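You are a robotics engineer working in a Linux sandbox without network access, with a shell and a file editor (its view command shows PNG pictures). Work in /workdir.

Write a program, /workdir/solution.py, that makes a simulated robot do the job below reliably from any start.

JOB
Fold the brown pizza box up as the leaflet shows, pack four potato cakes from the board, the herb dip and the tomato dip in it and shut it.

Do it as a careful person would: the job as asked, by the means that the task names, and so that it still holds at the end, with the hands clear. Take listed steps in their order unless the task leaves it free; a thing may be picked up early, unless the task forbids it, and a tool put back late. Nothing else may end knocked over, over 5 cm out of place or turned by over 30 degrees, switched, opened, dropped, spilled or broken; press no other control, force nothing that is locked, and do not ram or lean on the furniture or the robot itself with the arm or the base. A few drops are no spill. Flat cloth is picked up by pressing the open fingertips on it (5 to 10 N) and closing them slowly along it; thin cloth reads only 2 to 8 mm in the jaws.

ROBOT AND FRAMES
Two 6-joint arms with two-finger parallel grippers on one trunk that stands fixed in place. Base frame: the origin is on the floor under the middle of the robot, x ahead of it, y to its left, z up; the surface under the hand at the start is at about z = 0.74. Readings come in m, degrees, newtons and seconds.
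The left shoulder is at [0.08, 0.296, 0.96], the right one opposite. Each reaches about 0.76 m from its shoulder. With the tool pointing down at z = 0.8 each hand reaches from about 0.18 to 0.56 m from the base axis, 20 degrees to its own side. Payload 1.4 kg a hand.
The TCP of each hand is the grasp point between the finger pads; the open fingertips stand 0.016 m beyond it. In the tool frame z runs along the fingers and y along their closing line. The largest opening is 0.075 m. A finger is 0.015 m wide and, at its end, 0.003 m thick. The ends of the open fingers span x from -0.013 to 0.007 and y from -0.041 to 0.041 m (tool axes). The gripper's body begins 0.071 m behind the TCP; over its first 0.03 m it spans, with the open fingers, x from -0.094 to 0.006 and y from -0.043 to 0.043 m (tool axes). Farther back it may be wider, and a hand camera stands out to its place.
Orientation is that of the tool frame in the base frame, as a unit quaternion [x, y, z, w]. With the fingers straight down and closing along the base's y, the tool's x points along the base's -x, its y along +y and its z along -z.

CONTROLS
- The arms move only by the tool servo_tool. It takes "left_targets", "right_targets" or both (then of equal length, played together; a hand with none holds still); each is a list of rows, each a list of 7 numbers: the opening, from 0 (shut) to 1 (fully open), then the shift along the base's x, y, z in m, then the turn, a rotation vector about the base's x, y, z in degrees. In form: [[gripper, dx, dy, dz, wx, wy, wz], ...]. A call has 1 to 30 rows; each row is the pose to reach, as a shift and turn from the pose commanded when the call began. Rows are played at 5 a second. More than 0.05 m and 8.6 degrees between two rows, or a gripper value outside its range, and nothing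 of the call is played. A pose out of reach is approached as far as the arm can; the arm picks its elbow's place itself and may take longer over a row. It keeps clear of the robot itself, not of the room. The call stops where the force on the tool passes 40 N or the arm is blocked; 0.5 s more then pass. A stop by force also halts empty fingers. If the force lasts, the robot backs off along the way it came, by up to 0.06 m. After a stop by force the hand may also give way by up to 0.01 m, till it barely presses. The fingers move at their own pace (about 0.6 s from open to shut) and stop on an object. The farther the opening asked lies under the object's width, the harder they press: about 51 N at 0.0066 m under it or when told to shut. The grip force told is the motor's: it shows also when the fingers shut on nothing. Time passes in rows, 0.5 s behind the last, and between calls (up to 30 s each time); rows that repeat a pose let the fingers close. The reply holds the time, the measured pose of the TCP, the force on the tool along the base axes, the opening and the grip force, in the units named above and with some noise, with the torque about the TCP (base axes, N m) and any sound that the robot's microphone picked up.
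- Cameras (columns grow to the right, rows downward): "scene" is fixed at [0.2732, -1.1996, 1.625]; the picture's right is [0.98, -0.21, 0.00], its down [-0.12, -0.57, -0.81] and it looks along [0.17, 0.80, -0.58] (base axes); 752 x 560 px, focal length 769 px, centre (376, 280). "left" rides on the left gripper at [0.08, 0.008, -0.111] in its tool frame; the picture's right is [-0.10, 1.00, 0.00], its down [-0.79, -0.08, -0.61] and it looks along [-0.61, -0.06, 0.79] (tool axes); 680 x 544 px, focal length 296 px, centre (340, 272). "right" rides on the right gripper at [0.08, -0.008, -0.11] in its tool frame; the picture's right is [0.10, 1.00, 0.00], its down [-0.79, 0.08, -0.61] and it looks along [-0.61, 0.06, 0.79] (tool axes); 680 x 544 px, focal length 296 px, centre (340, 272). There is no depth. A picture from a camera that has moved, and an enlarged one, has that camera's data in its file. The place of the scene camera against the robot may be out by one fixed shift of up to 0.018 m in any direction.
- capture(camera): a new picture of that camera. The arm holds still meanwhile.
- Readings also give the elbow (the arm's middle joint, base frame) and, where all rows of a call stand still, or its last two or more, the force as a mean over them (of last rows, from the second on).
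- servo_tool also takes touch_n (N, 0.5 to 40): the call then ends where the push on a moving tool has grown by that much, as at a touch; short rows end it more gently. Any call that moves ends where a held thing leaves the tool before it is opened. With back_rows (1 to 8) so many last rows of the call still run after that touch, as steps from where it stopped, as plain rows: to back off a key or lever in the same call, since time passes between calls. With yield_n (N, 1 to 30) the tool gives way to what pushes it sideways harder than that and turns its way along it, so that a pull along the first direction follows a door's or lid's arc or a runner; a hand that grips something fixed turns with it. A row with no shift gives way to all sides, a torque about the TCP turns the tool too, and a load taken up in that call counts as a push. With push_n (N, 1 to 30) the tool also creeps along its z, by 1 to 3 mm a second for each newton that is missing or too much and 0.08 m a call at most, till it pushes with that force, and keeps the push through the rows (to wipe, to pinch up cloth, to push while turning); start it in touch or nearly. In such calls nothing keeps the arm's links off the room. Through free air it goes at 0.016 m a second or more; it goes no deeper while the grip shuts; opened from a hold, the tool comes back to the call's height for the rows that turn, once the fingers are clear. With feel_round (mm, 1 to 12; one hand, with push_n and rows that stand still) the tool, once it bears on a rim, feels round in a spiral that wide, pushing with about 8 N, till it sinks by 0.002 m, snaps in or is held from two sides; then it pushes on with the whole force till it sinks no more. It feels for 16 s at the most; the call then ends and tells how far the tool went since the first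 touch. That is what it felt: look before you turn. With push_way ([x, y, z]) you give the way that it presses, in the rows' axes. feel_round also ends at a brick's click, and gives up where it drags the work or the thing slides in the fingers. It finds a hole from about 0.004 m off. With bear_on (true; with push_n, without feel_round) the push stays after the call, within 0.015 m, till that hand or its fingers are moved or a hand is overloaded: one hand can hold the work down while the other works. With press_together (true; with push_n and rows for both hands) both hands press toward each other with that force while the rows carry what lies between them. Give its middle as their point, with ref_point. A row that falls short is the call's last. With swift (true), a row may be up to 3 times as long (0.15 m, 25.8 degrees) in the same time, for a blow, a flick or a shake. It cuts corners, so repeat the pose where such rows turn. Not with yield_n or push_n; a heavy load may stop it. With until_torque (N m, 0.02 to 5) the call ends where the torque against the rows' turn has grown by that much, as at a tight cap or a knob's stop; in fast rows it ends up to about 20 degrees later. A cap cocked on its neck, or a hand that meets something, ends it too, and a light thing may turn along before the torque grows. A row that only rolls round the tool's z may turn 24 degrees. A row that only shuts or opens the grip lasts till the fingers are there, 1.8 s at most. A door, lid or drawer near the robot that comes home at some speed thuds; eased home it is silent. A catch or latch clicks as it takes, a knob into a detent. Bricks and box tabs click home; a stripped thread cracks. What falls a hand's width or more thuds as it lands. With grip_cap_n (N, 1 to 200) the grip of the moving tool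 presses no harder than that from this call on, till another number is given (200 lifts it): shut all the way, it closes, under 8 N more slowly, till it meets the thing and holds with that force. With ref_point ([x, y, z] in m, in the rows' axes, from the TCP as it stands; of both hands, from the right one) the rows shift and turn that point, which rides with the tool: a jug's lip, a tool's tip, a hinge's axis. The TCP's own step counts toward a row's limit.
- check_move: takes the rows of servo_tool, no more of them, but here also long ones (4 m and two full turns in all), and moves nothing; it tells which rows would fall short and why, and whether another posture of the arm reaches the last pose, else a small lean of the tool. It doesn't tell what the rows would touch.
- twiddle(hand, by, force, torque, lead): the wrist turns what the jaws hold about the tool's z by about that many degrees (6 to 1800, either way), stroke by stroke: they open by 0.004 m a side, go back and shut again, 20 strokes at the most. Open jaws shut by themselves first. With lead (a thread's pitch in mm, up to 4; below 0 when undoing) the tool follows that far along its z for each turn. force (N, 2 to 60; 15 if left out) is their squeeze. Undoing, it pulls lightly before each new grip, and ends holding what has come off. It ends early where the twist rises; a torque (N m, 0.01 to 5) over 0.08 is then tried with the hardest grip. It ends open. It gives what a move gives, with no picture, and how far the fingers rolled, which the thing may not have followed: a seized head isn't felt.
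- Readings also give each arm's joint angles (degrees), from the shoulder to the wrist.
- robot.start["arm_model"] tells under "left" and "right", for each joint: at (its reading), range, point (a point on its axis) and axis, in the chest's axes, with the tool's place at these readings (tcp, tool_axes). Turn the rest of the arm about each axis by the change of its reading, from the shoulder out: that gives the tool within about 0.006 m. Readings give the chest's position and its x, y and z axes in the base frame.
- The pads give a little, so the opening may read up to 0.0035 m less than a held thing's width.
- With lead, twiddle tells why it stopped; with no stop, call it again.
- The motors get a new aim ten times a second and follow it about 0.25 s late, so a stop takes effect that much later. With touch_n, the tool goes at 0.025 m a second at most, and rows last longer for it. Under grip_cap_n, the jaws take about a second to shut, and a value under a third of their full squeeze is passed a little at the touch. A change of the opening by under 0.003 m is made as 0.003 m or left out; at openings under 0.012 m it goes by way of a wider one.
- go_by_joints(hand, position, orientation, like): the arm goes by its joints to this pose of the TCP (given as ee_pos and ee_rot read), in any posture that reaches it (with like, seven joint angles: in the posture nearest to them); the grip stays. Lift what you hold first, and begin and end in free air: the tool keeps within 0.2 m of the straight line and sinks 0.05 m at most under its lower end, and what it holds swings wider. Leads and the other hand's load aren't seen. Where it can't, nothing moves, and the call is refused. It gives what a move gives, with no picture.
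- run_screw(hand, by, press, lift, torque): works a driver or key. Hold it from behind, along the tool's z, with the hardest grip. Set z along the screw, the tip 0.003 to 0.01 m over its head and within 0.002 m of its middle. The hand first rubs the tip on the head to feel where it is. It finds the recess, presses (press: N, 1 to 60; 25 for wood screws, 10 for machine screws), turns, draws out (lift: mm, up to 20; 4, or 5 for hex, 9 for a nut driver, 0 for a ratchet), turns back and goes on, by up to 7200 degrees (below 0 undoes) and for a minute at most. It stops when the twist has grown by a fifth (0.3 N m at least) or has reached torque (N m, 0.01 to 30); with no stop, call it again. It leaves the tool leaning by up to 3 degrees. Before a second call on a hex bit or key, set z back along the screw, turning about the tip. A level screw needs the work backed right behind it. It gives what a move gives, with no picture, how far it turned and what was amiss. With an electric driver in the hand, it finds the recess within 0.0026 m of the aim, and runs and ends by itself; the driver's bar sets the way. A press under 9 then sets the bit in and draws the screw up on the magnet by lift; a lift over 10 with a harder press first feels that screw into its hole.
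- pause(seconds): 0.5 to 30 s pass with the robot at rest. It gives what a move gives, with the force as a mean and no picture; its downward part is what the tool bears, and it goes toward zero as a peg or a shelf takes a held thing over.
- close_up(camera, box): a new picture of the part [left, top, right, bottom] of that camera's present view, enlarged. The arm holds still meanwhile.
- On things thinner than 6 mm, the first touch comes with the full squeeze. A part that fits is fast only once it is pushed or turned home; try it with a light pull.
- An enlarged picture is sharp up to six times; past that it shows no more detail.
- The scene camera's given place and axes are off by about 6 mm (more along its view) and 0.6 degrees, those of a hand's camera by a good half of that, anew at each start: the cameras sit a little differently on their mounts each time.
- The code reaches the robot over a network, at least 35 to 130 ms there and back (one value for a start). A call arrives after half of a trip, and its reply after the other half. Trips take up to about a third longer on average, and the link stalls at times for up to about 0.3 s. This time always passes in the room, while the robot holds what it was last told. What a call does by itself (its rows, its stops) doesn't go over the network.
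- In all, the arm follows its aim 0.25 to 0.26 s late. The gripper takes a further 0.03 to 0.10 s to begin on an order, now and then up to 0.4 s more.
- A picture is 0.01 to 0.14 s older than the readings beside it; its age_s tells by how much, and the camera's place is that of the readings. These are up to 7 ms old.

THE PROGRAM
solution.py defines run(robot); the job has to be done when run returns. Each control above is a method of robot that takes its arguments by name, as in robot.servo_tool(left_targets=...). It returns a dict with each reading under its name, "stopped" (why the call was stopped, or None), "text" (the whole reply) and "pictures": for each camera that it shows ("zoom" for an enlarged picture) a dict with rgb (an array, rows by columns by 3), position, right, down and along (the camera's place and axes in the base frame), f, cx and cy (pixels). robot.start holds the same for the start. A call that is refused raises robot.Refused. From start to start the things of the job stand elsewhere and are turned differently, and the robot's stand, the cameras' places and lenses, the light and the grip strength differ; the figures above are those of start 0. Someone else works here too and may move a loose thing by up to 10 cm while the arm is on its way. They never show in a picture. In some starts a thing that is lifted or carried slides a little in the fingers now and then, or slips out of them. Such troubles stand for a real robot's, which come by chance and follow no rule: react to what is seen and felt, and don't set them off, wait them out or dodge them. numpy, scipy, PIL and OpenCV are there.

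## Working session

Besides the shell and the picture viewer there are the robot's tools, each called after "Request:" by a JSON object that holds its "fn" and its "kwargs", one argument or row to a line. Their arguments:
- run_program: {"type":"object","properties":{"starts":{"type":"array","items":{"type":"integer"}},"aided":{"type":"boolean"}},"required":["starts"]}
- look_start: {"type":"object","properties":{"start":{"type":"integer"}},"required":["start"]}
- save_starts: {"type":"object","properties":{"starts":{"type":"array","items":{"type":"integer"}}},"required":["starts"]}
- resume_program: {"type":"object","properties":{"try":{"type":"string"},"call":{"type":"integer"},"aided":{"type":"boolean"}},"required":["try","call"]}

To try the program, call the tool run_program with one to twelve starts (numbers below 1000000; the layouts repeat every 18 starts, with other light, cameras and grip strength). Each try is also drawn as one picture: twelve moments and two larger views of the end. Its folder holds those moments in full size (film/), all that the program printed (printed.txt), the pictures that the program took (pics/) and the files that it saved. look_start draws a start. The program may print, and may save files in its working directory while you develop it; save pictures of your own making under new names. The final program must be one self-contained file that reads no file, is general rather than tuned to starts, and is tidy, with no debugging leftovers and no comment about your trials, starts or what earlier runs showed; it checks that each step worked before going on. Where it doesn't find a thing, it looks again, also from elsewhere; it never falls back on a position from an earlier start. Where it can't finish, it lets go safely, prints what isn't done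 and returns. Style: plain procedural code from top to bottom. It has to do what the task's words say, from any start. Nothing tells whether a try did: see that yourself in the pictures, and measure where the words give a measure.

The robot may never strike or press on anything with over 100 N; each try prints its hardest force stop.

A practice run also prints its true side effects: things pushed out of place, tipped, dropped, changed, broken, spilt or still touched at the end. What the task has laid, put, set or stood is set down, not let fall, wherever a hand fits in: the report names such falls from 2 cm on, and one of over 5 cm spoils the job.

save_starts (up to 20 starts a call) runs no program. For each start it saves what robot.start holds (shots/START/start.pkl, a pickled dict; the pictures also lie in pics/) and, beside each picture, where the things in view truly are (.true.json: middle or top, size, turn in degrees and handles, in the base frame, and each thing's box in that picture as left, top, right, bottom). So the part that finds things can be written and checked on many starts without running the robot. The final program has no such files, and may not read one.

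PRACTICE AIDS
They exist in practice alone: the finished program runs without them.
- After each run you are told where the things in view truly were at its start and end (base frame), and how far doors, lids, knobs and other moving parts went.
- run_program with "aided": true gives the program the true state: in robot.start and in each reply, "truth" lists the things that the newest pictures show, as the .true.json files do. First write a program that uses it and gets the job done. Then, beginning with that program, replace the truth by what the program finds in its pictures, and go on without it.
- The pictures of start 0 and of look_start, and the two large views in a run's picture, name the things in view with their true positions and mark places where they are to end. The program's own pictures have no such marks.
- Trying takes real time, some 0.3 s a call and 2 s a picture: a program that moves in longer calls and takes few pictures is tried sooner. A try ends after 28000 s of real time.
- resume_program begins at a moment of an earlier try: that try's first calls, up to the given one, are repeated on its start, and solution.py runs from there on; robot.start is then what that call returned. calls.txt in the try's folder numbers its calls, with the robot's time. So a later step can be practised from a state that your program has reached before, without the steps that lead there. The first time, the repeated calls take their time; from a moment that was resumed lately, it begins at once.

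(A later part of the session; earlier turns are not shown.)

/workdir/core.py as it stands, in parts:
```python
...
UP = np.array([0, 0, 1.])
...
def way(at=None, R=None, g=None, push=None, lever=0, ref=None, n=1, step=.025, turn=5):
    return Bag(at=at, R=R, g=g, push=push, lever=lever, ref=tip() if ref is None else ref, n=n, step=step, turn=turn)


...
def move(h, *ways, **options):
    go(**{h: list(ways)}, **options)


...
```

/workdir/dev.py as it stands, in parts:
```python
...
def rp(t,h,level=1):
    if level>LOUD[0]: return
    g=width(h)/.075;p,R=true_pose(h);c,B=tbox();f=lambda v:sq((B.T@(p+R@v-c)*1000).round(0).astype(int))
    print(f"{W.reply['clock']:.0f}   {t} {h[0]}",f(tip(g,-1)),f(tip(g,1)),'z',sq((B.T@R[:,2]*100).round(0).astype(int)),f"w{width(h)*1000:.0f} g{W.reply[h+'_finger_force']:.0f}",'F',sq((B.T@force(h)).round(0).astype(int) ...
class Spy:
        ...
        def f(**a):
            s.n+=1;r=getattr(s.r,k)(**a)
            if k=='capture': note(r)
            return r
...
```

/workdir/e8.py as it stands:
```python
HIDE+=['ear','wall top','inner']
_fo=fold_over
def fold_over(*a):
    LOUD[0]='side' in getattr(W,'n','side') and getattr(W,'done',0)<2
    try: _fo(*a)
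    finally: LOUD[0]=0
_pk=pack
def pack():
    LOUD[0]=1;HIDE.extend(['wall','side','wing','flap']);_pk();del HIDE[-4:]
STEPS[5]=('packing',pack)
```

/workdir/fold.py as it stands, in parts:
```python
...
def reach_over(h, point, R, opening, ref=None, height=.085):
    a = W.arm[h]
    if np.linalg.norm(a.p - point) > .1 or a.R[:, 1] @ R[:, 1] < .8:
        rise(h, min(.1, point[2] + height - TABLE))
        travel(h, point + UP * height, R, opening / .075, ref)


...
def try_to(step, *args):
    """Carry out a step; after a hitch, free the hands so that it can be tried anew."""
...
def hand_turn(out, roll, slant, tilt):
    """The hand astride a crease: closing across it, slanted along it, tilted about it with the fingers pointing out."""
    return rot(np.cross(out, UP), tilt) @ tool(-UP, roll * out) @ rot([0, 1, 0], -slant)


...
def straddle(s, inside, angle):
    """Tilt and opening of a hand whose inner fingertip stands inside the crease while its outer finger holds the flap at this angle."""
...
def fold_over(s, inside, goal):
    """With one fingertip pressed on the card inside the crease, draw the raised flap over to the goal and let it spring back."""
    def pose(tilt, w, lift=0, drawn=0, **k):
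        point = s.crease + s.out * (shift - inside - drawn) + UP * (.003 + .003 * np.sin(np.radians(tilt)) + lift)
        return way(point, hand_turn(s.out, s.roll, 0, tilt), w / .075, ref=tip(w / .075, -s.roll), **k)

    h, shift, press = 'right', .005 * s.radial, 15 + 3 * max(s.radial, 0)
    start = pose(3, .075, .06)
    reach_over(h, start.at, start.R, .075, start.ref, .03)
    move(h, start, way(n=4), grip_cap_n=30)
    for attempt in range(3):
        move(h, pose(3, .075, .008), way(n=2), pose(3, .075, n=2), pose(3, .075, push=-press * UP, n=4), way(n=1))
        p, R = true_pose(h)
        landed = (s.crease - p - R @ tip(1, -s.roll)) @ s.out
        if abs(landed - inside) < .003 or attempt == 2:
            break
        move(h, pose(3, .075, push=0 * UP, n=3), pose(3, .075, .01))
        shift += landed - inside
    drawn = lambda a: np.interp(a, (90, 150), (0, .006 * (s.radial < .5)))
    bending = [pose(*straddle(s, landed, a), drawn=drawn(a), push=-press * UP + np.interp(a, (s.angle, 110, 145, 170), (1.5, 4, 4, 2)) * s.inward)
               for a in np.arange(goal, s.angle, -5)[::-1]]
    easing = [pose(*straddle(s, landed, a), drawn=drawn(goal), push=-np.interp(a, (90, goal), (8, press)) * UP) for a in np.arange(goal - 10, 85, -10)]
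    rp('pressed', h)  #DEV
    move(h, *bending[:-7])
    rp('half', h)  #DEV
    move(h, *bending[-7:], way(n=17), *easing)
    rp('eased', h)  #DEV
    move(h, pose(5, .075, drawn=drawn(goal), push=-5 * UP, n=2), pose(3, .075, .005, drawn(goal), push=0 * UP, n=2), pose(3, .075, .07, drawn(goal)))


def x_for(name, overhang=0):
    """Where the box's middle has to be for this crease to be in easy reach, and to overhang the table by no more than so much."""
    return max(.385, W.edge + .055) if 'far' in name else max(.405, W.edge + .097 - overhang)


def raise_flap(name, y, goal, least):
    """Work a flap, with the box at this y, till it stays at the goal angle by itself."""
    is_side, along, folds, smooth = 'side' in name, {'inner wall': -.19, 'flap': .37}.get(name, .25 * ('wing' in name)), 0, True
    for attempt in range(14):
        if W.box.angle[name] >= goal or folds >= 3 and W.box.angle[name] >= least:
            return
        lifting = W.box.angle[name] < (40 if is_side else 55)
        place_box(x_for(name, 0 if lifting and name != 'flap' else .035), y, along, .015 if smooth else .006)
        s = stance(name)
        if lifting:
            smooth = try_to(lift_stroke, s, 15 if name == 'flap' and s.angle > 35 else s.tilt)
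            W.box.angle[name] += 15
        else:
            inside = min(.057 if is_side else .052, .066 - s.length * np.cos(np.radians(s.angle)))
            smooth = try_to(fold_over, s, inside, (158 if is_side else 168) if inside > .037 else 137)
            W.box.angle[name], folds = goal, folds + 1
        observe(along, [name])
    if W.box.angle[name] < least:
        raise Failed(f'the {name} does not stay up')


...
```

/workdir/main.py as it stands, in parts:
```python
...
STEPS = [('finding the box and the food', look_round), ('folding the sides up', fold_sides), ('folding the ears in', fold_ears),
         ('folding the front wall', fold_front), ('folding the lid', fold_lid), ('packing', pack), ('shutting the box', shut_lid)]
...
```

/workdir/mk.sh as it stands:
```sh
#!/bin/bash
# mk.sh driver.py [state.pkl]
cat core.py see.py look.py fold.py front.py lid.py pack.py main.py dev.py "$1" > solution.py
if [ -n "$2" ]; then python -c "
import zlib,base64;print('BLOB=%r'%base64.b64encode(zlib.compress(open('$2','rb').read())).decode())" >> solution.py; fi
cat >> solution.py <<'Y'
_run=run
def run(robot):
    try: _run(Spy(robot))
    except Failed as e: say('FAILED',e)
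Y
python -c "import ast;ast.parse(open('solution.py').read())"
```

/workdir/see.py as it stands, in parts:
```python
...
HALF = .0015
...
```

```bash
cd /workdir; cat front.py lid.py pack.py; cat lg.sh pr.sh
```

```text
# ---------------------------------------------------------------- the front wall

FRONT = ['front wall', 'wall top', 'inner wall']
# Stages of the roll: the front wall's angle, the inner wall's angle to it, how far out on it the fingertip bears, the hand's tilt and the jaws' spare width.
ROLL = [(64, 30, .035, 50, .03), (78, 40, .032, 52, .025), (82, 60, .037, 52, .01), (84, 72, .037, 44, .006), (85, 84, .033, 36, .005), (85, 96, .032, 28, .004),
        (86, 108, .032, 20, .004), (87, 120, .035, 12, .004), (88, 132, .039, 6, .004), (89, 146, .04, 2, .003), (90, 160, .039, 0, .002)]


def hold_down(h, spot, press):
    R = easier(h, spot, hand_turn(W.box.B[:, 1] * (1 if h == 'left' else -1), 1, 0, 22))
    reach_over(h, spot, R, .002, height=.1)
    move(h, way(spot + UP * .015, R, 0), way(n=1), way(spot + UP * .003, n=2), way(push=-press * UP, n=4))


def front_pose(point, tilt, w=0, push=(0, 0), x=.055, slant=22):
    """The left hand with its inner fingertip at this point (outward, up) from the front crease."""
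    out = -W.box.B[:, 1]
    return way(on_box(x, -.1015 - point[0], HALF + point[1]), hand_turn(out, 1, slant, -tilt), w / .075, push[0] * out + push[1] * UP, ref=tip(w / .075, -1), step=.012)


def along_and_off(angle):
    """Directions (outward, up) along a panel that is raised so far, and away from its outer face."""
    a = np.radians(angle)
    return np.array([np.cos(a), np.sin(a)]), np.array([np.sin(a), -np.cos(a)])


def roll_pose(wall, curl, reach, tilt, spare, gap=0, press=0):
    """The left hand with its inner fingertip on the inner wall, or a gap off it, and the outer one behind the front wall."""
    (front, behind), (top, _), (inner, off) = map(along_and_off, wall + np.array([0, np.interp(curl, (0, 125, 180), (0, 22, 60)), curl]))
    point = .051 * front + .0069 * top + reach * inner + off * (HALF + .003 * max(0, np.cos(np.radians(tilt - wall - curl))))
    w = np.clip((HALF - point @ behind) / np.sin(np.radians(wall + tilt)) + spare, 0, .068)
    return front_pose(point + gap * off, tilt, w, press * (inner * .7 * (115 < curl < 150) - off))


def scoop_front():
    """While the right hand holds the box down, the left lifts the front wall by the inner wall, then gets under it and stands it up."""
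    def pose(angle, press):
        along, off = along_and_off(angle)
        return front_pose(.04 * along + .004 * off, 45, push=-press * off)

    start, curl = front_pose((.122, .01), 42), W.box.angle['wall top'] + W.box.angle['inner wall']
    hold_down('right', on_box(.035, .025), 15)
    reach_over('left', start.at, start.R, 0, start.ref, .08)
    move('left', start, way(n=2), front_pose((.09, .012), 42, push=(-1, .5)), grip_cap_n=40)
    if W.box.angle['front wall'] < 15:
        for wall in (12, 25, 38, 50):
            move('left', roll_pose(wall, max(48, curl + 18), .025, 45, -.1, press=3.5), way(n=1))
            rp(f'lift{wall} e{sq((W.box.B.T@(true_pose("left")[0]-W.arm["left"].p)*1000).round().astype(int))}', 'left')  #DEV
            trim('left', .6)
        trim('left', 0)
        move('left', roll_pose(25, curl, .03, 45, -.1), front_pose((.1, .03), 42), front_pose((.085, .006), 42))
    move('left', front_pose((.065, .005), 43, push=(-.5, 0)), way(n=1), front_pose((.04, .006), 45, push=(-1, 0)), way(n=1))
    rp('under', 'left')  #DEV
    if (fingertip('left') - on_box(0, -.1015)) @ W.box.B[:, 1] < -.049:
        raise Hitch('the fingers did not get under the front wall')
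    for angle in (30, 50, 68, 80, 87, 87):
        move('left', pose(angle, 4), way(n=1))
        rp(f'scoop{angle} e{sq((W.box.B.T@(true_pose("left")[0]-W.arm["left"].p)*1000).round().astype(int))}', 'left')  #DEV
        trim('left', .6)
    trim('left', 0)
    move('left', pose(65, 1), pose(45, 0), front_pose((.06, .03), 45), front_pose((.085, .05), 45), front_pose((.11, .11), 45))


def roll_front():
    """The left hand rolls the inner wall over the ears and pinches it to the front wall; the right holds the box, then presses the rim."""
    wall, curl = W.box.angle['front wall'], min(100, W.box.angle['wall top'] + W.box.angle['inner wall'])
    stages = [(w, round(max(c, curl + 4)), *rest) for w, c, *rest in ROLL if w > min(wall, 80)]
    start = roll_pose(wall, curl, .036, 50, .04, .018)
    hold_down('right', on_box(.035, .025), 15)
    reach_over('left', start.at, start.R, start.g * .075, start.ref, .06)
    move('left', start, way(n=2), grip_cap_n=40)
    for stage in stages:
        move('left', roll_pose(*stage, press=np.clip(1.5 + (stage[1] - curl) / 14, 0, 6)), way(n=1))
        if stage[1]>100: rp(f'roll{stage[:2]} e{sq((W.box.B.T@(true_pose("left")[0]-W.arm["left"].p)*1000).round().astype(int))}', 'left')  #DEV
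        if stage[1] < 150:
            trim('left', .6)
    trim('left', 0)
    move('left', front_pose((-.003, .021), 0, 0, (0, -3)), way(n=16), grip_cap_n=35)
    rp('pinch', 'left')  #DEV
    if not .005 < width('left') < .02:
        raise Hitch('the inner wall is caught')
    press_rim(-.07)


def press_rim(x):
    h, spot, inward = 'right', on_box(x, -.0945, .058), W.box.B[:, 1]
    R = max((tool(lean(-inward, 15), roll * W.box.B[:, 0]) for roll in (1, -1)), key=lambda R: R[:, 0] @ inward)
    move(h, way(push=0 * UP, n=3), way(W.arm[h].p + UP * .07))
    travel(h, spot + inward * .05 + UP * .03, R, 0)
    move(h, way(spot + UP * .015), way(n=2), way(spot, n=2), way(push=-5 * UP, n=2))
    move(h, way(push=-15 * UP, n=3))
    move('left', way(n=4), grip_cap_n=9)
    clicks = W.clicks
    for press, draw in ((24, 5), (30, 9), (32, 13), (33, 17), (35, 20)):
        go([way(push=-draw * UP, n=3), way(n=3)], [way(push=-press * UP, n=3), way(n=3)])
        rp(f'press{press}', h)  #DEV
        rp(f'press{press}', 'left')  #DEV
        if W.clicks > clicks:
            break
    move(h, way(push=0 * UP, n=3), way(spot + UP * .02), way(spot + inward * .05 + UP * .05))


def clear_hands():
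    trim('left', 0)
    move('left', way(g=1, push=0 * UP, n=6))
    park('left')
    rise('right', .1)


def raise_front(x, y):
    for attempt in range(4):
        place_box(x, y, -.1)
        try_to(scoop_front)
        park('left')
        W.box.angle['front wall'] = 45
        observe(-.13, FRONT[::2])
        if W.box.angle['front wall'] > 33:
            return
    raise Failed('the front wall does not stay up')


def latch_front(x, y):
    for attempt in range(4):
        place_box(x, y, -.1, .01)
        clicks = W.clicks
        try_to(roll_front)
        clear_hands()
        W.box.angle.update(zip(FRONT, (90, 90, 90) if W.clicks > clicks else (50, 25, 70)))
        observe(-.1, FRONT[:1] if W.clicks > clicks else FRONT)
        if W.box.angle['front wall'] > 82 and W.box.angle['inner wall'] > 80:
            W.box.angle.update({name: 89 for name in NAMES[1:10]})
            return
    raise Failed('the front wall does not click home')


# ---------------------------------------------------------------- the lid

def pull_lid():
    """Pinch the lid's near wing and draw the lid up, far enough for its end to stay off the table."""
    def pose(wall, lid, **k):
        a, t = np.radians([wall, wall + lid])
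        point = on_box(.092, .1015 + .0535 * np.cos(a) + .075 * np.cos(t) - .02 * np.sin(t), HALF + .0535 * np.sin(a) + .075 * np.sin(t) + .02 * np.cos(t))
        return way(point, rot(across, (wall + lid) * .65 - 15) @ R, **k)

    h, across = 'right', W.box.B[:, 0]
    R = easier(h, on_box(.092, .23, .02), tool(-UP, across))
    start = pose(W.box.angle['back wall'], W.box.angle['lid'])
    reach_over(h, start.at, start.R, .04, height=.08)
    move(h, way(start.at + UP * .04, start.R, .5), start, way(n=1), way(g=0, n=6), grip_cap_n=30)
    rp('pinch', h)  #DEV
    move(h, *[pose(a, min(a * .5, 8 + a * .22), push=rot(across, a) @ UP * np.interp(a, (0, 17, 60), (0, 2, 3.5))) for a in np.linspace(W.box.angle['back wall'], 42, 10)], way(n=3))
    rp('pulled', h)  #DEV
    move(h, *[pose(a, a * .2, push=0 * UP) for a in np.linspace(42, 21, 4)], way(g=.5, n=3), way(pose(21, 0).at + UP * .12))
    W.box.angle['back wall'] = 10


def behind_lid(y, z, tilt, ahead=0, down=0):
    """The right hand's shut fingertips at this place of the box's middle plane, pointing to its front and pushing ahead and down."""
    back, point = W.box.B[:, 1], on_box(0, y, z)
    turns = [rot(back, 25) @ hand_turn(-back, 1, 0, t) for t in range(tilt, 8, -2)]
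    return way(point, next((R for R in turns if room('right', point, R) > 2), turns[-1]), 0, -ahead * back - down * UP, step=.012)


def sweep(*path):
    move('right', *[behind_lid(*stage) for stage in path], way(n=1))
    rp('sweep', 'right')  #DEV


def get_behind_lid():
    """Bring the right hand round the lid's end and push the lid up till the back wall is nearly upright."""
    a = np.radians(W.box.angle['back wall'])
    end, z = .1015 + .2455 * np.cos(a), np.clip(.2455 * np.sin(a) - .05, .024, .08)
    start = behind_lid(min(.42, end + .11), .19, 20)
    travel('right', start.at, start.R, 0)
    if W.box.angle['back wall'] < 65:
        sweep((end + .08, z + .03, 35), (end + .04, z, 50), (end - .02, z, 55), (max(.18, end - .07), .09, 55, 1))
    sweep((.17, .09, 55, 2))


def lift_lid():
    """While the left hand holds the box down, the right creases the back wall upright."""
    hold_down('left', on_box(0, 0), 10)
    if W.box.angle['back wall'] < 12:
        pull_lid()
        rise('right', .16)
    get_behind_lid()
    sweep((.12, .09, 55, 3), *[(.1, .09, 55, 3)] * 8)
    sweep((.2, .1, 55), (.36, .1, 40), (.42, .16, 20))
    move('left', way(push=0 * UP, n=3), way(on_box(0, -.03, .11)))


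def raise_lid(x, y):
    for attempt in range(3):
        place_box(x, y, .1, .008)
        try_to(lift_lid)
        observe(0, ['lid'], 'left')
        if W.box.angle['back wall'] > 20:
            return park('right')
    raise Failed('the back wall does not stay up')


def fork(y, z, tilt, w, ahead=0, up=0):
    """The left hand astride the front wall, its inner fingertip at this place of the box's middle plane."""
    slant = np.clip((radius('left', on_box(0, -.08)) - .44) / .004, 0, 25)
    return front_pose((-.1015 - y, z - HALF), tilt, w, (-ahead, up), 0, slant)


def close_lid():
    """The right hand brings the lid down; the left steadies the front wall, then leads the flap in behind it like a shoehorn."""
    half_shut = W.box.angle['lid'] > 25
    start = fork(-.15, .11, 30, .04) if half_shut else fork(-.078, .11, 0, .04)
    reach_over('left', start.at, start.R, .04, start.ref, .01)
    move('left', start, way(n=2))
    if half_shut:
        move('left', fork(-.103, .075, 45, .04))
    else:
        move('left', fork(-.078, .034, 0, .04), way(n=1), way(g=0, n=5), grip_cap_n=35)
        rp('pinch', 'left')  #DEV
        if not .006 < width('left') < .02:
            raise Hitch('the front wall is not between the fingers')
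    get_behind_lid()
    sweep((.15, .1, 55, 2), (.1, .11, 55, 2), (.068, .105, 50, 2, 1))
    move('left', *[fork(-.083, .037, 0, .03), fork(-.083, .044, 30, .035)] * (not half_shut), fork(-.083, .047, 55, .04), way(n=1))
    rp('fork', 'left')  #DEV
    sweep((.035, .105, 40, 1, 1), (0, .102, 30, 0, 1))
    move('left', fork(-.085, .045, 42, .035, 1), way(n=1), fork(-.087, .043, 30, .035, 1), way(n=1), fork(-.0885, .042, 20, .035, 1), way(n=1))
    rp('steep', 'left')  #DEV
    sweep((-.02, .1, 30, 0, 4), (-.02, .085, 30, 0, 7), (-.02, .075, 30, 0, 10))
    move('left', fork(-.103, .075, 20, .035, -1, 2), fork(-.15, .11, 30, .035))
    sweep(*[(-.02, .056, 25, 0, 10)] * 6)
    sweep((-.02, .056, 25), (-.02, .08, 25), (.05, .14, 35), (.2, .15, 35))


def shut_lid():
    for attempt in range(4):
        try_to(close_lid)
        observe(-.16, ['lid'], 'left')
        if W.box.angle['back wall'] + W.box.angle['lid'] > 174:
            return
    raise Failed('the lid does not stay shut')


# ---------------------------------------------------------------- packing

BOARD, FLOOR = TABLE + .008, TABLE + .003
ORDERED = {'cake': 4, 'herb dip': 1, 'tomato dip': 1}
# Places in the box, filled from the back to the front.
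SLOTS = [(x, y) for y in (.056, .002, -.052) for x in (-.032, .04)]


def packing_place():
    """Where the box is clear of the board and of the table's edge, with all of its floor in the left hand's reach."""
    for x in np.arange(.39, .325, -.01):
        aside = [(f.at[1], max(0, abs(f.at[0] - x) - .1)) for f in W.food]
        y = min([-.085] + [food - .103 - np.sqrt(.068 ** 2 - gap ** 2) for food, gap in aside if gap < .068])
        if radius('left', np.array([x + .032, y - .056, 0])) < .585 or x < W.edge + .06:
            break
    return x, y


def in_box(point):
    return W.box.B.T @ (point - W.box.c)


def is_inside(point):
    return abs(in_box(point)[:2]).max() < .095


def food_in(view, least_steep=.6):
    return [f for floor in (BOARD, FLOOR) for f in find_food(view, floor, least_steep) if is_inside(f.at) == (floor == FLOOR)]


def slot_of(item):
    return next((slot for slot in SLOTS if np.linalg.norm(in_box(item.at)[:2] - slot) < .016), None)


def take_stock():
    """Look for the food in the box and round it, from more places as long as some is missing."""
    found, put_in = [], [Bag(kind=f.kind, at=f.at, worth=0) for f in W.food if is_inside(f.at)]
    stations = [(on_box(0, -.09), -90), (on_box(.1, -.02), 0), ((.3, .16), 0), ((.46, .26), -90), ((.42, .3), 0), ((.45, .03), 0), ((.25, .3), -90), ((.3, .05), 45), ((.45, .15), 45)]
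    for k, (over, facing) in enumerate(stations):
        found += food_in(look_down('left', np.r_[over[:2], TABLE], rot(UP, facing)[:, 0]))
        W.food = [f for kind, count in ORDERED.items() for f in [f for f in merge_food(found + put_in) if f.kind == kind][:count]]
        if k and sum(f.worth > 0 for f in W.food) == len(SLOTS):
            break
    print('stock', k, *[f'{f.kind[0]}{sq((in_box(f.at)[:2] * 1000).round().astype(int))}:{f.worth*100:.0f}' for f in W.food]);save()  #DEV
    if len(W.food) < len(SLOTS):
        raise Failed('some of the food is not found')


def slant_for(point):
    """How far the left hand has to lean outward to reach the point."""
    return np.clip((radius('left', point) - .495 + .3 * (point[2] - TABLE)) / .0042, 12, 42)


def over(point, height, bearing, slant, **more):
    """The left hand above the point, pointing towards the bearing with its camera side down."""
    point = point + UP * height
    return way(point, posture(bearing, max(slant, slant_for(point)), bearing), **more)


def pick(item, bearing, slant):
    """Look at the item from above and from close by, and take it gently."""
    opening = .064 if is_inside(item.at) else .075
    for height in (.1, .04):
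        goal = over(item.at, height, bearing, slant, g=opening / .075)
        if height > .05:
            travel('left', goal.at, goal.R, goal.g)
        else:
            move('left', goal, way(n=2))
        view = develop(take_view('left'))
        seen_here = [f for f in food_in(view, .42) if f.kind == item.kind and np.linalg.norm((f.at - item.at)[:2]) < (.04 if height > .05 else .012)]
        food_seen(view, item, seen_here)  #DEV
        if not seen_here:
            raise Hitch(f'the {item.kind} is not where it was')
        item.at = seen_here[0].at
    move('left', over(item.at, .04, bearing, slant), over(item.at, .007, bearing, slant, step=.012), way(n=2), way(g=0, n=9), grip_cap_n=3.5)
    rp('grip', 'left')  #DEV
    if not .038 < width('left') < .056:
        raise Hitch(f'the {item.kind} is not in the fingers')


def set_down(point, bearing, slant):
    """Lower the held item a little short of the point, slide it there and let it go."""
    short = point - rot(UP, bearing)[:, 0] * .008
    move('left', over(short, .08, bearing, slant), over(short, .013, bearing, slant, step=.012), way(n=1), holding=True)
    rp('short', 'left')  #DEV
    move('left', over(point, .008, bearing, slant, n=3), way(n=2), holding=True)
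    rp('down', 'left')  #DEV
    move('left', way(g=(width('left') + .011) / .075, n=4), over(point, .1, bearing, slant), way(g=1, n=3))


def transfer(item, slot):
    target, foot = on_box(*slot, FLOOR - TABLE), W.arm['left'].foot
    place_bearing = heading(W.box.B[:, 1]) + 18
    pick_bearing = place_bearing if is_inside(item.at) else heading(item.at - foot)
    pick_slant = max(slant_for(item.at), slant_for(target))
    place_slant = max(slant_for(target), pick_slant - 8)
    pick(item, pick_bearing, pick_slant)
    move('left', over(item.at, .08, pick_bearing, pick_slant), over(target, .08, place_bearing, place_slant), way(n=2), holding=True)
    found = fit_box([develop(take_view('left'))], W.box, (), .12, 21)
    seen(found, ())  #DEV
    if found.sure and np.linalg.norm(found.box.c - W.box.c) > .012:
        set_down(item.at, pick_bearing, pick_slant)
        raise Hitch('the box has been moved')
    set_down(target, place_bearing, place_slant)
    item.at = target
    view = develop(take_view('left'))
    placed = [f for f in food_in(view) if f.kind == item.kind and slot_of(f) == slot]
    food_seen(view, item, placed)  #DEV
    if not placed:
        raise Hitch(f'the {item.kind} is not in its place')
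    item.at = placed[0].at


def pack():
    (x, y), fresh = W.packing_place, False
    for attempt in range(16):
        if not fresh:
            observe(0, ['lid'], 'left')
            if np.linalg.norm(W.box.c[:2] - (x, y)) > .02 or abs(wrap(W.box.yaw - 181)) > 6:
                place_box(x, y, .1, .008)
                park('right')
            take_stock()
        loose = [f for f in W.food if slot_of(f) is None]
        if not loose and not fresh:
            return
        if loose:
            slot = next(s for s in SLOTS if s not in map(slot_of, W.food))
            item = min(loose, key=lambda f: radius('left', f.at) - is_inside(f.at))
        fresh = bool(loose) and try_to(transfer, item, slot)
    raise Failed('the food cannot be packed')
#!/bin/bash
# lg.sh run [from] [to]: compact log
sed -E 's/ see/ s/; s/ [lr][bf]e=[0-9-]*//g; s/ wt=[0-9]*//; s/stopped in row/row/; s/ \(hand on something.*//; s/ \(the readings.*//; s/; the commanded.*//; s/the force on the tool passed its limit at//; s/ [lr]s=(88|89|90)//g; s/ iw=(9[5-9]|10.)//; s/ fw=(89|90)//' runs/$1*/log.txt | grep -v "EXTRA \['row" | cut -c1-${W:-120} | sed -n "${2:-1},${3:-300}p"
#!/bin/bash
# pr.sh run-prefix [from] [to]
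cut -c1-${W:-150} runs/$1*/log.txt | sed -n "${2:-1},${3:-200}p"
```

```bash
cd /workdir; cat >> dev.py <<'E'
_set_up=set_up
def set_up(robot):
    if 'BLOB' not in globals(): _set_up(robot)
E
ls runs | tail -8; ./mk.sh e8.py runs/090_start11/st277.pkl; nproc; free -g
```

```text
086_start0
087_start0
088_start0
089_start1
089_start11
089_start9
090_start11
091_start11
2
               total        used        free      shared  buff/cache   available
Mem:               3           0           3           0           0           3
Swap:              0           0           0
```

Request:
{"fn": "resume_program", "kwargs": {
  "try": "090_start11",
  "call": 277,
  "aided": true
}}

```text
start 11: the program ran to its end; ended at 1199 s after 634 calls; force stops 0; side effects: none; picture: runs/092_start11/film.png
truly, at the start (base frame, m): brown pizza box middle [0.523, -0.252, 0.741], turned 150.0 degrees; potato cake middle [0.617, 0.015, 0.758], turned -104.0 degrees; brown pizza box inside top [0.522, -0.254, 0.743], turned 150.0 degrees; potato cake middle [0.551, 0.121, 0.758], turned 106.0 degrees; potato cake middle [0.636, 0.099, 0.758], turned -34.0 degrees; potato cake middle [0.533, 0.037, 0.758], turned 36.0 degrees; herb dip middle [0.444, 0.058, 0.761], turned 76.0 degrees; tomato dip middle [0.465, 0.142, 0.761], turned 76.0 degrees; brown pizza box right side middle [0.418, -0.191, 0.741], turned to 0.0 degrees (shut 90.0, open 0.0); brown pizza box right front ear middle [0.482, -0.081, 0.741], turned to -0.0 degrees (shut 90.0, open 0.0); brown pizza box right back ear middle [0.354, -0.301, 0.741], turned to 0.0 degrees (shut 90.0, open 0.0); brown pizza box right lid wing middle [0.299, -0.414, 0.741], turned to 0.0 degrees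 (shut 90.0, open 0.0); board middle [0.54, 0.079, 0.744], turned 76.0 degrees; brown pizza box front wall middle [0.587, -0.142, 0.741], turned to -0.0 degrees (shut 90.0, open 0.0); brown pizza box back wall middle [0.459, -0.362, 0.741], turned to -0.0 degrees (shut 90.0, open 0.0)
truly, at the end (base frame, m): brown pizza box middle [0.392, -0.236, 0.741], turned -177.0 degrees; potato cake middle [0.617, 0.015, 0.758], turned -104.0 degrees; brown pizza box inside top [0.392, -0.238, 0.743], turned -177.0 degrees; potato cake middle [0.551, 0.121, 0.758], turned 106.0 degrees; potato cake middle [0.636, 0.099, 0.758], turned -34.0 degrees; potato cake middle [0.533, 0.037, 0.758], turned 36.0 degrees; herb dip middle [0.444, 0.058, 0.761], turned 76.0 degrees; tomato dip middle [0.465, 0.142, 0.761], turned 76.0 degrees; brown pizza box right lid wing middle [0.295, -0.495, 0.741], turned to -0.0 degrees (shut 90.0, open 0.0); brown pizza box lid middle [0.407, -0.485, 0.741], turned to -0.0 degrees (shut 90.0, open 0.0); brown pizza box right back ear middle [0.325, -0.339, 0.771], turned to 88.4 degrees (shut 90.0, open 0.0); brown pizza box lid flap middle [0.414, -0.602, 0.742], turned to 0.1 degrees (shut 90.0, open 0.0); brown pizza box back wall middle [0.399, -0.363, 0.741], turned to 0.0 degrees (shut 90.0, open 0.0); brown pizza box right side middle [0.291, -0.242, 0.767], turned to 80.6 degrees (shut 90.0, open 0.0); brown pizza box left lid wing middle [0.519, -0.482, 0.742], turned to 0.2 degrees (shut 90.0, open 0.0); brown pizza box left back ear middle [0.475, -0.332, 0.774], turned to 85.5 degrees (shut 90.0, open 0.0)
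truly, parts that move: brown pizza box right side turns from 90 (shut) to 0 (open) degrees: 0 at the start, 0 to 125.8 on the way, 80.6 at the end; brown pizza box right front ear turns from 90 (shut) to 0 (open) degrees: -0 at the start, -2.4 to 165.3 on the way, 89.7 at the end; brown pizza box right back ear turns from 90 (shut) to 0 (open) degrees: 0 at the start, -2.7 to 164.8 on the way, 88.4 at the end; brown pizza box right lid wing turns from 90 (shut) to 0 (open) degrees: 0 at the start, 0 to 0 on the way, -0 at the end; brown pizza box front wall turns from 90 (shut) to 0 (open) degrees: -0 at the start, -0 to 95 on the way, 54.1 at the end; brown pizza box back wall turns from 90 (shut) to 0 (open) degrees: -0 at the start, -0.5 to 2.2 on the way, 0 at the end; brown pizza box left side turns from 90 (shut) to 0 (open) degrees: 0.3 at the start, 0.3 to 138.2 on the way, 72.4 at the end; brown pizza box left back ear turns from 90 (shut) to 0 (open) degrees: 0.4 at the start, -6.8 to 158.8 on the way, 85.5 at the end
up 496; in 596; FAILED the front wall does not click home
```

```bash
cd /workdir; W=170 ./lg.sh 092
```

```text
394   pressed r 53,39,4 128,39,9 z 6,-1,-100 w74 g0 F 2,-1,23 b -1,0 rs=62
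397   half r 50,37,3 81,37,22 z 54,0,-84 w36 g0 F 9,0,15 b 0,0 rs=125
406   eased r 67,38,4 122,38,29 z 41,-2,-91 w60 g0 F -2,0,6 b -1,0 rs=79
415 s297 @425,-286,180 d0,-1,-0.3 244/258 ns=79 | rs=79
424   pressed r 40,39,4 114,39,8 z 6,-1,-100 w74 g0 F 4,0,22 b 0,-1 rs=79
427   half r 36,38,3 77,38,29 z 53,0,-85 w48 g0 F 10,0,16 b 0,-1 rs=126
435   eased r 50,38,4 117,38,33 z 40,-2,-92 w73 g0 F -4,0,7 b -1,-1 rs=84
444 s319 @433,-285,180 d0,-1,-0.3 263/280 ns=84 | rs=84
463 s333 @403,-288,181 d-1,-1,-0.3 253/269 | rs=84
491 s349 @394,-286,181 d0,-1,0.3 234/252 fs=8 | ls=10 rs=84
522 s367 @381,-287,181 d-1,0,0.3 225/240 fs=26 | ls=30 rs=83
546 s383 @401,-288,181 d-2,0,-0.2 247/264 | ls=30 rs=84
577 s401 @397,-288,181 d0,0,0.7 238/253 fs=70 | ls=68 rs=84
590   pressed r -52,40,4 -126,40,7 z -5,-1,-100 w74 g0 F -1,0,25 b 0,0 ls=68 rs=83
HITCH fold_over row 13 (right hand): the arm was blocked
606 s422 @388,-289,181 d0,-2,0.2 233/248 fs=74 | ls=72 rs=83
630 s438 @403,-288,181 d0,-1,0.7 240/257 | ls=72 rs=84
642   pressed r -47,40,4 -122,40,8 z -5,-1,-100 w74 g0 F -1,0,22 b 0,-1 ls=72 rs=84
HITCH fold_over row 13 (right hand): the arm was blocked
658 s459 @393,-289,181 d0,-2,0.2 235/247 fs=74 | ls=72 rs=84
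682 s475 @402,-287,181 d-1,-1,0.8 240/254 | ls=72 rs=84
695   pressed r -46,40,4 -121,40,7 z -5,0,-100 w74 g0 F -1,0,23 b -1,-1 ls=72 rs=84
HITCH fold_over row 13 (right hand): the arm was blocked
711 s496 @395,-287,181 d0,-2,0.1 236/252 fs=74 | ls=72 rs=84
MARK folding the sides up 496 711
741 s514 @405,-291,187 d-1,-1,0.1 185/200 ffe=88 | ls=72 rs=84
764 s530 @404,-288,181 d0,-1,0.1 243/261 | ls=72 rs=84
789 s546 @406,-279,176 d0,1,-0.3 258/265 fbe=82 | ls=72 rs=84
812 s562 @446,-288,181 d0,-1,-0.3 269/285 | ls=72 rs=84
839 s578 @448,-284,180 d0,0,0.2 203/216 nfe=91 | ls=72 rs=84
868 s596 @450,-278,183 d-1,-1,0.4 316/322 nbe=85 | ls=72 rs=84
MARK folding the ears in 596 868
886 s610 @409,-283,181 d0,-1,0.3 190/206 | ls=72 rs=84
935 s655 @408,-284,181 d0,-1,0.2 180/195 fw=36 iw=38 | fw=39 ls=72 rs=84
954 s669 @409,-204,181 d0,-1,0.1 180/200 | fw=38 ls=72 rs=84
HITCH roll_front row 2 (left hand): the arm was blocked
999 s717 @415,-260,185 d-1,-1,0.7 219/235 fw=50 iw=18 | fw=54 ls=72 rs=80
1018 s731 @410,-198,181 d-1,2,0.1 189/218 | fw=53 ls=72 rs=84
HITCH roll_front row 2 (left hand): the arm was blocked
1063 s781 @414,-237,184 d0,0,1.0 193/206 fw=56-13 iw=61 | fw=54 ls=72 rs=81
1082 s795 @410,-202,181 d0,0,1.0 204/221 | fw=54 ls=72 rs=84
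HITCH roll_front row 2 (left hand): the arm was blocked
1128 s845 @415,-249,184 d-1,-1,0.7 211/231 fw=50 iw=20 | fw=54 ls=72 rs=81
1146 s859 @410,-202,181 d-1,0,0.1 201/246 | fw=54 ls=72 rs=84
HITCH roll_front row 2 (left hand): the arm was blocked
1192 s909 @413,-236,184 d-1,0,1.0 192/210 fw=56-5 iw=54 | fw=54 ls=72 rs=81
FAILED the front wall does not click home
Not done: folding the front wall, folding the lid, packing, shutting the box (the front wall does not click home).
```

```bash
cd /workdir; grep -n "" runs/092_start11/calls.txt | sed -n 400,412p | cut -c1-250; grep -v "^[0-9]* see" runs/092_start11/log.txt | grep EXTRA | cut -c1-260 | head -8; grep -c . runs/090_start11/log.txt; W=150 ./lg.sh 090 | tail -32
```

```text
400:400 577.2 s servo_tool
401:401 577.2 s capture
402:402 577.8 s check_move
403:403 582.9 s servo_tool
404:404 583.0 s check_move
405:405 585.2 s servo_tool
406:406 585.2 s check_move
407:407 587.0 s servo_tool
408:408 587.1 s check_move
409:409 590.1 s servo_tool
410:410 590.2 s check_move
411:411 593.8 s servo_tool
412:412 593.9 s check_move
594 EXTRA ['stopped in row 13 (right hand): the arm was blocked (hand on something outside); the commanded pose is now the measured one']
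646 EXTRA ['stopped in row 13 (right hand): the arm was blocked (hand on something outside); the commanded pose is now the measured one']
699 EXTRA ['stopped in row 13 (right hand): the arm was blocked (hand on something outside); the commanded pose is now the measured one']
980 EXTRA ['stopped in row 2 (left hand): the arm was blocked (hand on something outside); the commanded pose is now the measured one']
1044 EXTRA ['stopped in row 2 (left hand): the arm was blocked (hand on something outside); the commanded pose is now the measured one']
1108 EXTRA ['stopped in row 2 (left hand): the arm was blocked (hand on something outside); the commanded pose is now the measured one']
1172 EXTRA ['stopped in row 2 (left hand): the arm was blocked (hand on something outside); the commanded pose is now the measured one']
72
HITCH fold_over a move is out of the right hand's reach
HITCH fold_sides a move is out of the right hand's reach
450 s327 @402,-287,181 d-5,-2,0.5 300/388 | rs=77
459   close55 r -78,43,3 -141,43,0 z 5,1,-100 w63 g7 F -9,1,21 b -8,-2 rs=77
464   rot r -77,41,0 -77,41,0 z -75,0,-66 w0 g0 F -1,0,11 b -6,-2 rs=77
478 s343 @399,-285,181 d-1,1,-0.0 281/304 fs=1 ns=77 | rs=77
491   close55 r -81,42,3 -141,42,0 z 6,1,-100 w59 g16 F -5,-1,22 b -4,0 rs=77
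HITCH lift_stroke row 20 (right hand): the arm was blocked
508 s362 @396,-285,181 d-2,0,-0.0 289/314 fs=10 | ls=10 rs=76
525 s376 @404,-285,181 d-1,0,-0.3 280/308 | ls=10 rs=77
534   close55 r -81,41,3 -140,41,0 z 6,0,-100 w59 g17 F -7,2,22 b -5,-1 ls=10 rs=77
HITCH lift_stroke row 13 (right hand):  40 N
549 s393 @398,-284,181 d-1,0,-0.2 274/299 fs=15 | ls=16 rs=77
566 s407 @403,-287,181 d0,0,0.5 277/308 | ls=16 rs=77
575   close55 r -81,43,3 -139,42,-1 z 6,1,-100 w58 g17 F -7,0,21 b -4,-1 ls=16 rs=77
580   rot r -88,41,1 -115,41,37 z -80,-1,-60 w44 g10 F 0,1,16 b 6,-1 ls=74 rs=77
593 s423 @390,-285,181 d-1,1,0.6 274/299 fs=32 | ls=35 rs=76
610 s437 @402,-286,180 d-1,0,0.1 277/304 | ls=35 rs=77
620   close55 r -80,43,2 -121,43,-1 z 7,0,-100 w42 g7 F -7,-1,21 b -5,-1 ls=49 rs=77
624   rot r -84,41,0 -86,41,3 z -76,0,-65 w3 g30 F -2,2,18 b 3,-1 ls=137 rs=77
638 s453 @407,-291,181 d-2,-2,0.6 317/377 fs=70 | ls=71 rs=76
655   pressed r -47,41,4 -121,40,8 z -5,-1,-100 w74 g0 F 0,-1,20 b -2,-2 ls=71 rs=76
658   half r -42,40,2 -78,39,29 z -59,0,-80 w46 g0 F -6,-2,11 b 2,-1 ls=116 rs=76
665   eased r -66,39,4 -125,41,29 z -38,1,-92 w64 g0 F 4,0,9 b 20,2 ls=77 rs=76
676 s479 @387,-294,183 d0,0,-0.2 259/294 fs=79 | ls=77 rs=76
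700 s495 @402,-288,181 d-1,0,-0.1 264/298 | ls=77 rs=77
717   pressed r -39,39,4 -114,39,8 z -5,-1,-100 w75 g0 F -2,1,19 b -1,0 ls=77 rs=77
720   half r -33,37,2 -76,37,34 z -59,0,-81 w53 g0 F -2,-1,17 b 2,1 ls=115 rs=77
726   eased r -61,37,5 -129,37,32 z -38,0,-93 w74 g0 F 5,1,10 b 24,4 ls=79 rs=76
737 s521 @378,-294,183 d0,-1,0.7 259/293 fs=82 | ls=79 rs=76
MARK folding the sides up 521 737
The box is folded, packed and shut.
```

```bash
cd /workdir; python - <<'E'
s=open('fold.py').read()
s=s.replace('''def x_for(name, overhang=0):''','''def turn_over(s, goal=147):
    """Pinch the raised flap from above, turn it far over about its crease, hold it there and bring it back to square."""
    def pose(angle, shift=0, **k):
        a = np.radians(angle)
        return way(s.crease + UP * HALF + .014 * (s.out * np.cos(a) + UP * np.sin(a)) + shift, hand_turn(s.out, s.roll, 0, angle - 90), **k)

    h, leaning = 'right', s.length * np.cos(np.radians(s.angle))
    start = pose(90, s.out * leaning / 2)
    reach_over(h, start.at, start.R, leaning + .03, height=.06)
    move(h, way(start.at + UP * .05, start.R, (leaning + .03) / .075), start, way(n=2), way(g=.15, n=3), pose(90, g=0, n=3), way(push=-2 * UP, n=2), grip_cap_n=40)
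    rp('pinched', h)  #DEV
    move(h, *[pose(a, push=-5 * UP) for a in np.linspace(90, goal, 13)], way(n=12))
    rp('over', h)  #DEV
    move(h, way(n=30))
    rp('held', h)  #DEV
    move(h, *[pose(a, push=0 * UP) for a in np.linspace(goal, 90, 13)], way(g=.4, n=3), way(pose(90).at + UP * .06))


def x_for(name, overhang=0):''')
s=s.replace('''            inside = min(.057 if is_side else .052, .066 - s.length * np.cos(np.radians(s.angle)))
            smooth = try_to(fold_over, s, inside, (158 if is_side else 168) if inside > .037 else 137)
''','''            inside = min(.057 if is_side else .052, .066 - s.length * np.cos(np.radians(s.angle)))
            smooth = try_to(turn_over, s) if name == 'far side' else try_to(fold_over, s, inside, (158 if is_side else 168) if inside > .037 else 137)
''')
old=s[s.index("    bending = [pose(*straddle"):s.index("    move(h, pose(5, .075, drawn=drawn(goal)")]
new='''    bent = lambda a: pose(*straddle(s, landed, a), drawn=drawn(a), push=-press * UP + np.interp(a, (s.angle, 110, 145, 170), (1.5, 4, 4, 2)) * s.inward, turn=6.5)
    easing = [pose(*straddle(s, landed, a), drawn=drawn(goal), push=-np.interp(a, (90, goal), (8, press)) * UP, turn=6.5) for a in np.linspace(goal, 90, 7)[1:]]
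    rp('pressed', h)  #DEV
    move(h, *map(bent, np.arange(85, min(s.angle, 84), -5)[::-1]))
    rp('half', h)  #DEV
    move(h, *map(bent, np.linspace(85, goal, 11)[1:]), way(n=14), *easing)
    rp('eased', h)  #DEV
'''
s=s.replace(old,new)
open('fold.py','w').write(s)
E
cat > e8.py <<'E'
HIDE+=['ear','wall top','inner']
def loud(f):
    def g(*a):
        LOUD[0]=1
        try: f(*a)
        finally: LOUD[0]=0
    g.__name__=f.__name__
    return g
fold_over=loud(fold_over);turn_over=loud(turn_over)
_pk=pack
def pack():
    LOUD[0]=1;HIDE.extend(['wall','side','wing','flap']);_pk();del HIDE[-4:]
STEPS[5]=('packing',pack)
LOUD[0]=0
E
./mk.sh e8.py runs/092_start11/st401.pkl
```

```text
(no output)
```

Request:
{"fn": "resume_program", "kwargs": {
  "try": "092_start11",
  "call": 401,
  "aided": true
}}

```text
start 11: the program ran to its end; ended at 2089 s after 1076 calls; force stops 0; side effects: none; picture: runs/093_start11/film.png
truly, at the start (base frame, m): brown pizza box middle [0.523, -0.252, 0.741], turned 150.0 degrees; potato cake middle [0.617, 0.015, 0.758], turned -104.0 degrees; brown pizza box inside top [0.522, -0.254, 0.743], turned 150.0 degrees; potato cake middle [0.551, 0.121, 0.758], turned 106.0 degrees; potato cake middle [0.636, 0.099, 0.758], turned -34.0 degrees; potato cake middle [0.533, 0.037, 0.758], turned 36.0 degrees; herb dip middle [0.444, 0.058, 0.761], turned 76.0 degrees; tomato dip middle [0.465, 0.142, 0.761], turned 76.0 degrees; brown pizza box right side middle [0.418, -0.191, 0.741], turned to 0.0 degrees (shut 90.0, open 0.0); brown pizza box right front ear middle [0.482, -0.081, 0.741], turned to -0.0 degrees (shut 90.0, open 0.0); brown pizza box right back ear middle [0.354, -0.301, 0.741],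 turned to 0.0 degrees (shut 90.0, open 0.0); brown pizza box right lid wing middle [0.299, -0.414, 0.741], turned to 0.0 degrees (shut 90.0, open 0.0); board middle [0.54, 0.079, 0.744], turned 76.0 degrees; brown pizza box front wall middle [0.587, -0.142, 0.741], turned to -0.0 degrees (shut 90.0, open 0.0); brown pizza box back wall middle [0.459, -0.362, 0.741], turned to -0.0 degrees (shut 90.0, open 0.0)
truly, at the end (base frame, m): brown pizza box wall top middle [0.374, 0.001, 0.793], turned to 81.2 degrees (shut 90.0, open 0.0); brown pizza box front wall middle [0.374, 0.005, 0.767], turned to 89.5 degrees (shut 90.0, open 0.0); brown pizza box inner wall middle [0.374, -0.002, 0.768], turned to 97.9 degrees (shut 90.0, open 0.0); brown pizza box back wall middle [0.384, -0.199, 0.767], turned to 88.7 degrees (shut 90.0, open 0.0); board middle [0.54, 0.081, 0.744], turned 76.0 degrees
truly, parts that move: brown pizza box right side turns from 90 (shut) to 0 (open) degrees: 0 at the start, 0 to 125.8 on the way, 89.8 at the end; brown pizza box right front ear turns from 90 (shut) to 0 (open) degrees: -0 at the start, -2.4 to 165.5 on the way, 89.6 at the end; brown pizza box right back ear turns from 90 (shut) to 0 (open) degrees: 0 at the start, -2.7 to 164 on the way, 89.5 at the end; brown pizza box right lid wing turns from 90 (shut) to 0 (open) degrees: 0 at the start, 0 to 122.3 on the way, 90.4 at the end; brown pizza box front wall turns from 90 (shut) to 0 (open) degrees: -0 at the start, -0 to 90.8 on the way, 89.5 at the end; brown pizza box back wall turns from 90 (shut) to 0 (open) degrees: -0 at the start, -0.6 to 90.5 on the way, 88.7 at the end; brown pizza box left side turns from 90 (shut) to 0 (open) degrees: 0.3 at the start, 0.3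 to 145.9 on the way, 89.6 at the end; brown pizza box left back ear turns from 90 (shut) to 0 (open) degrees: 0.4 at the start, -23.3 to 155.3 on the way, 89.5 at the end
up 419; in 519; wall 651; wings 945; lid 997; packing 1435; box 1472;
```

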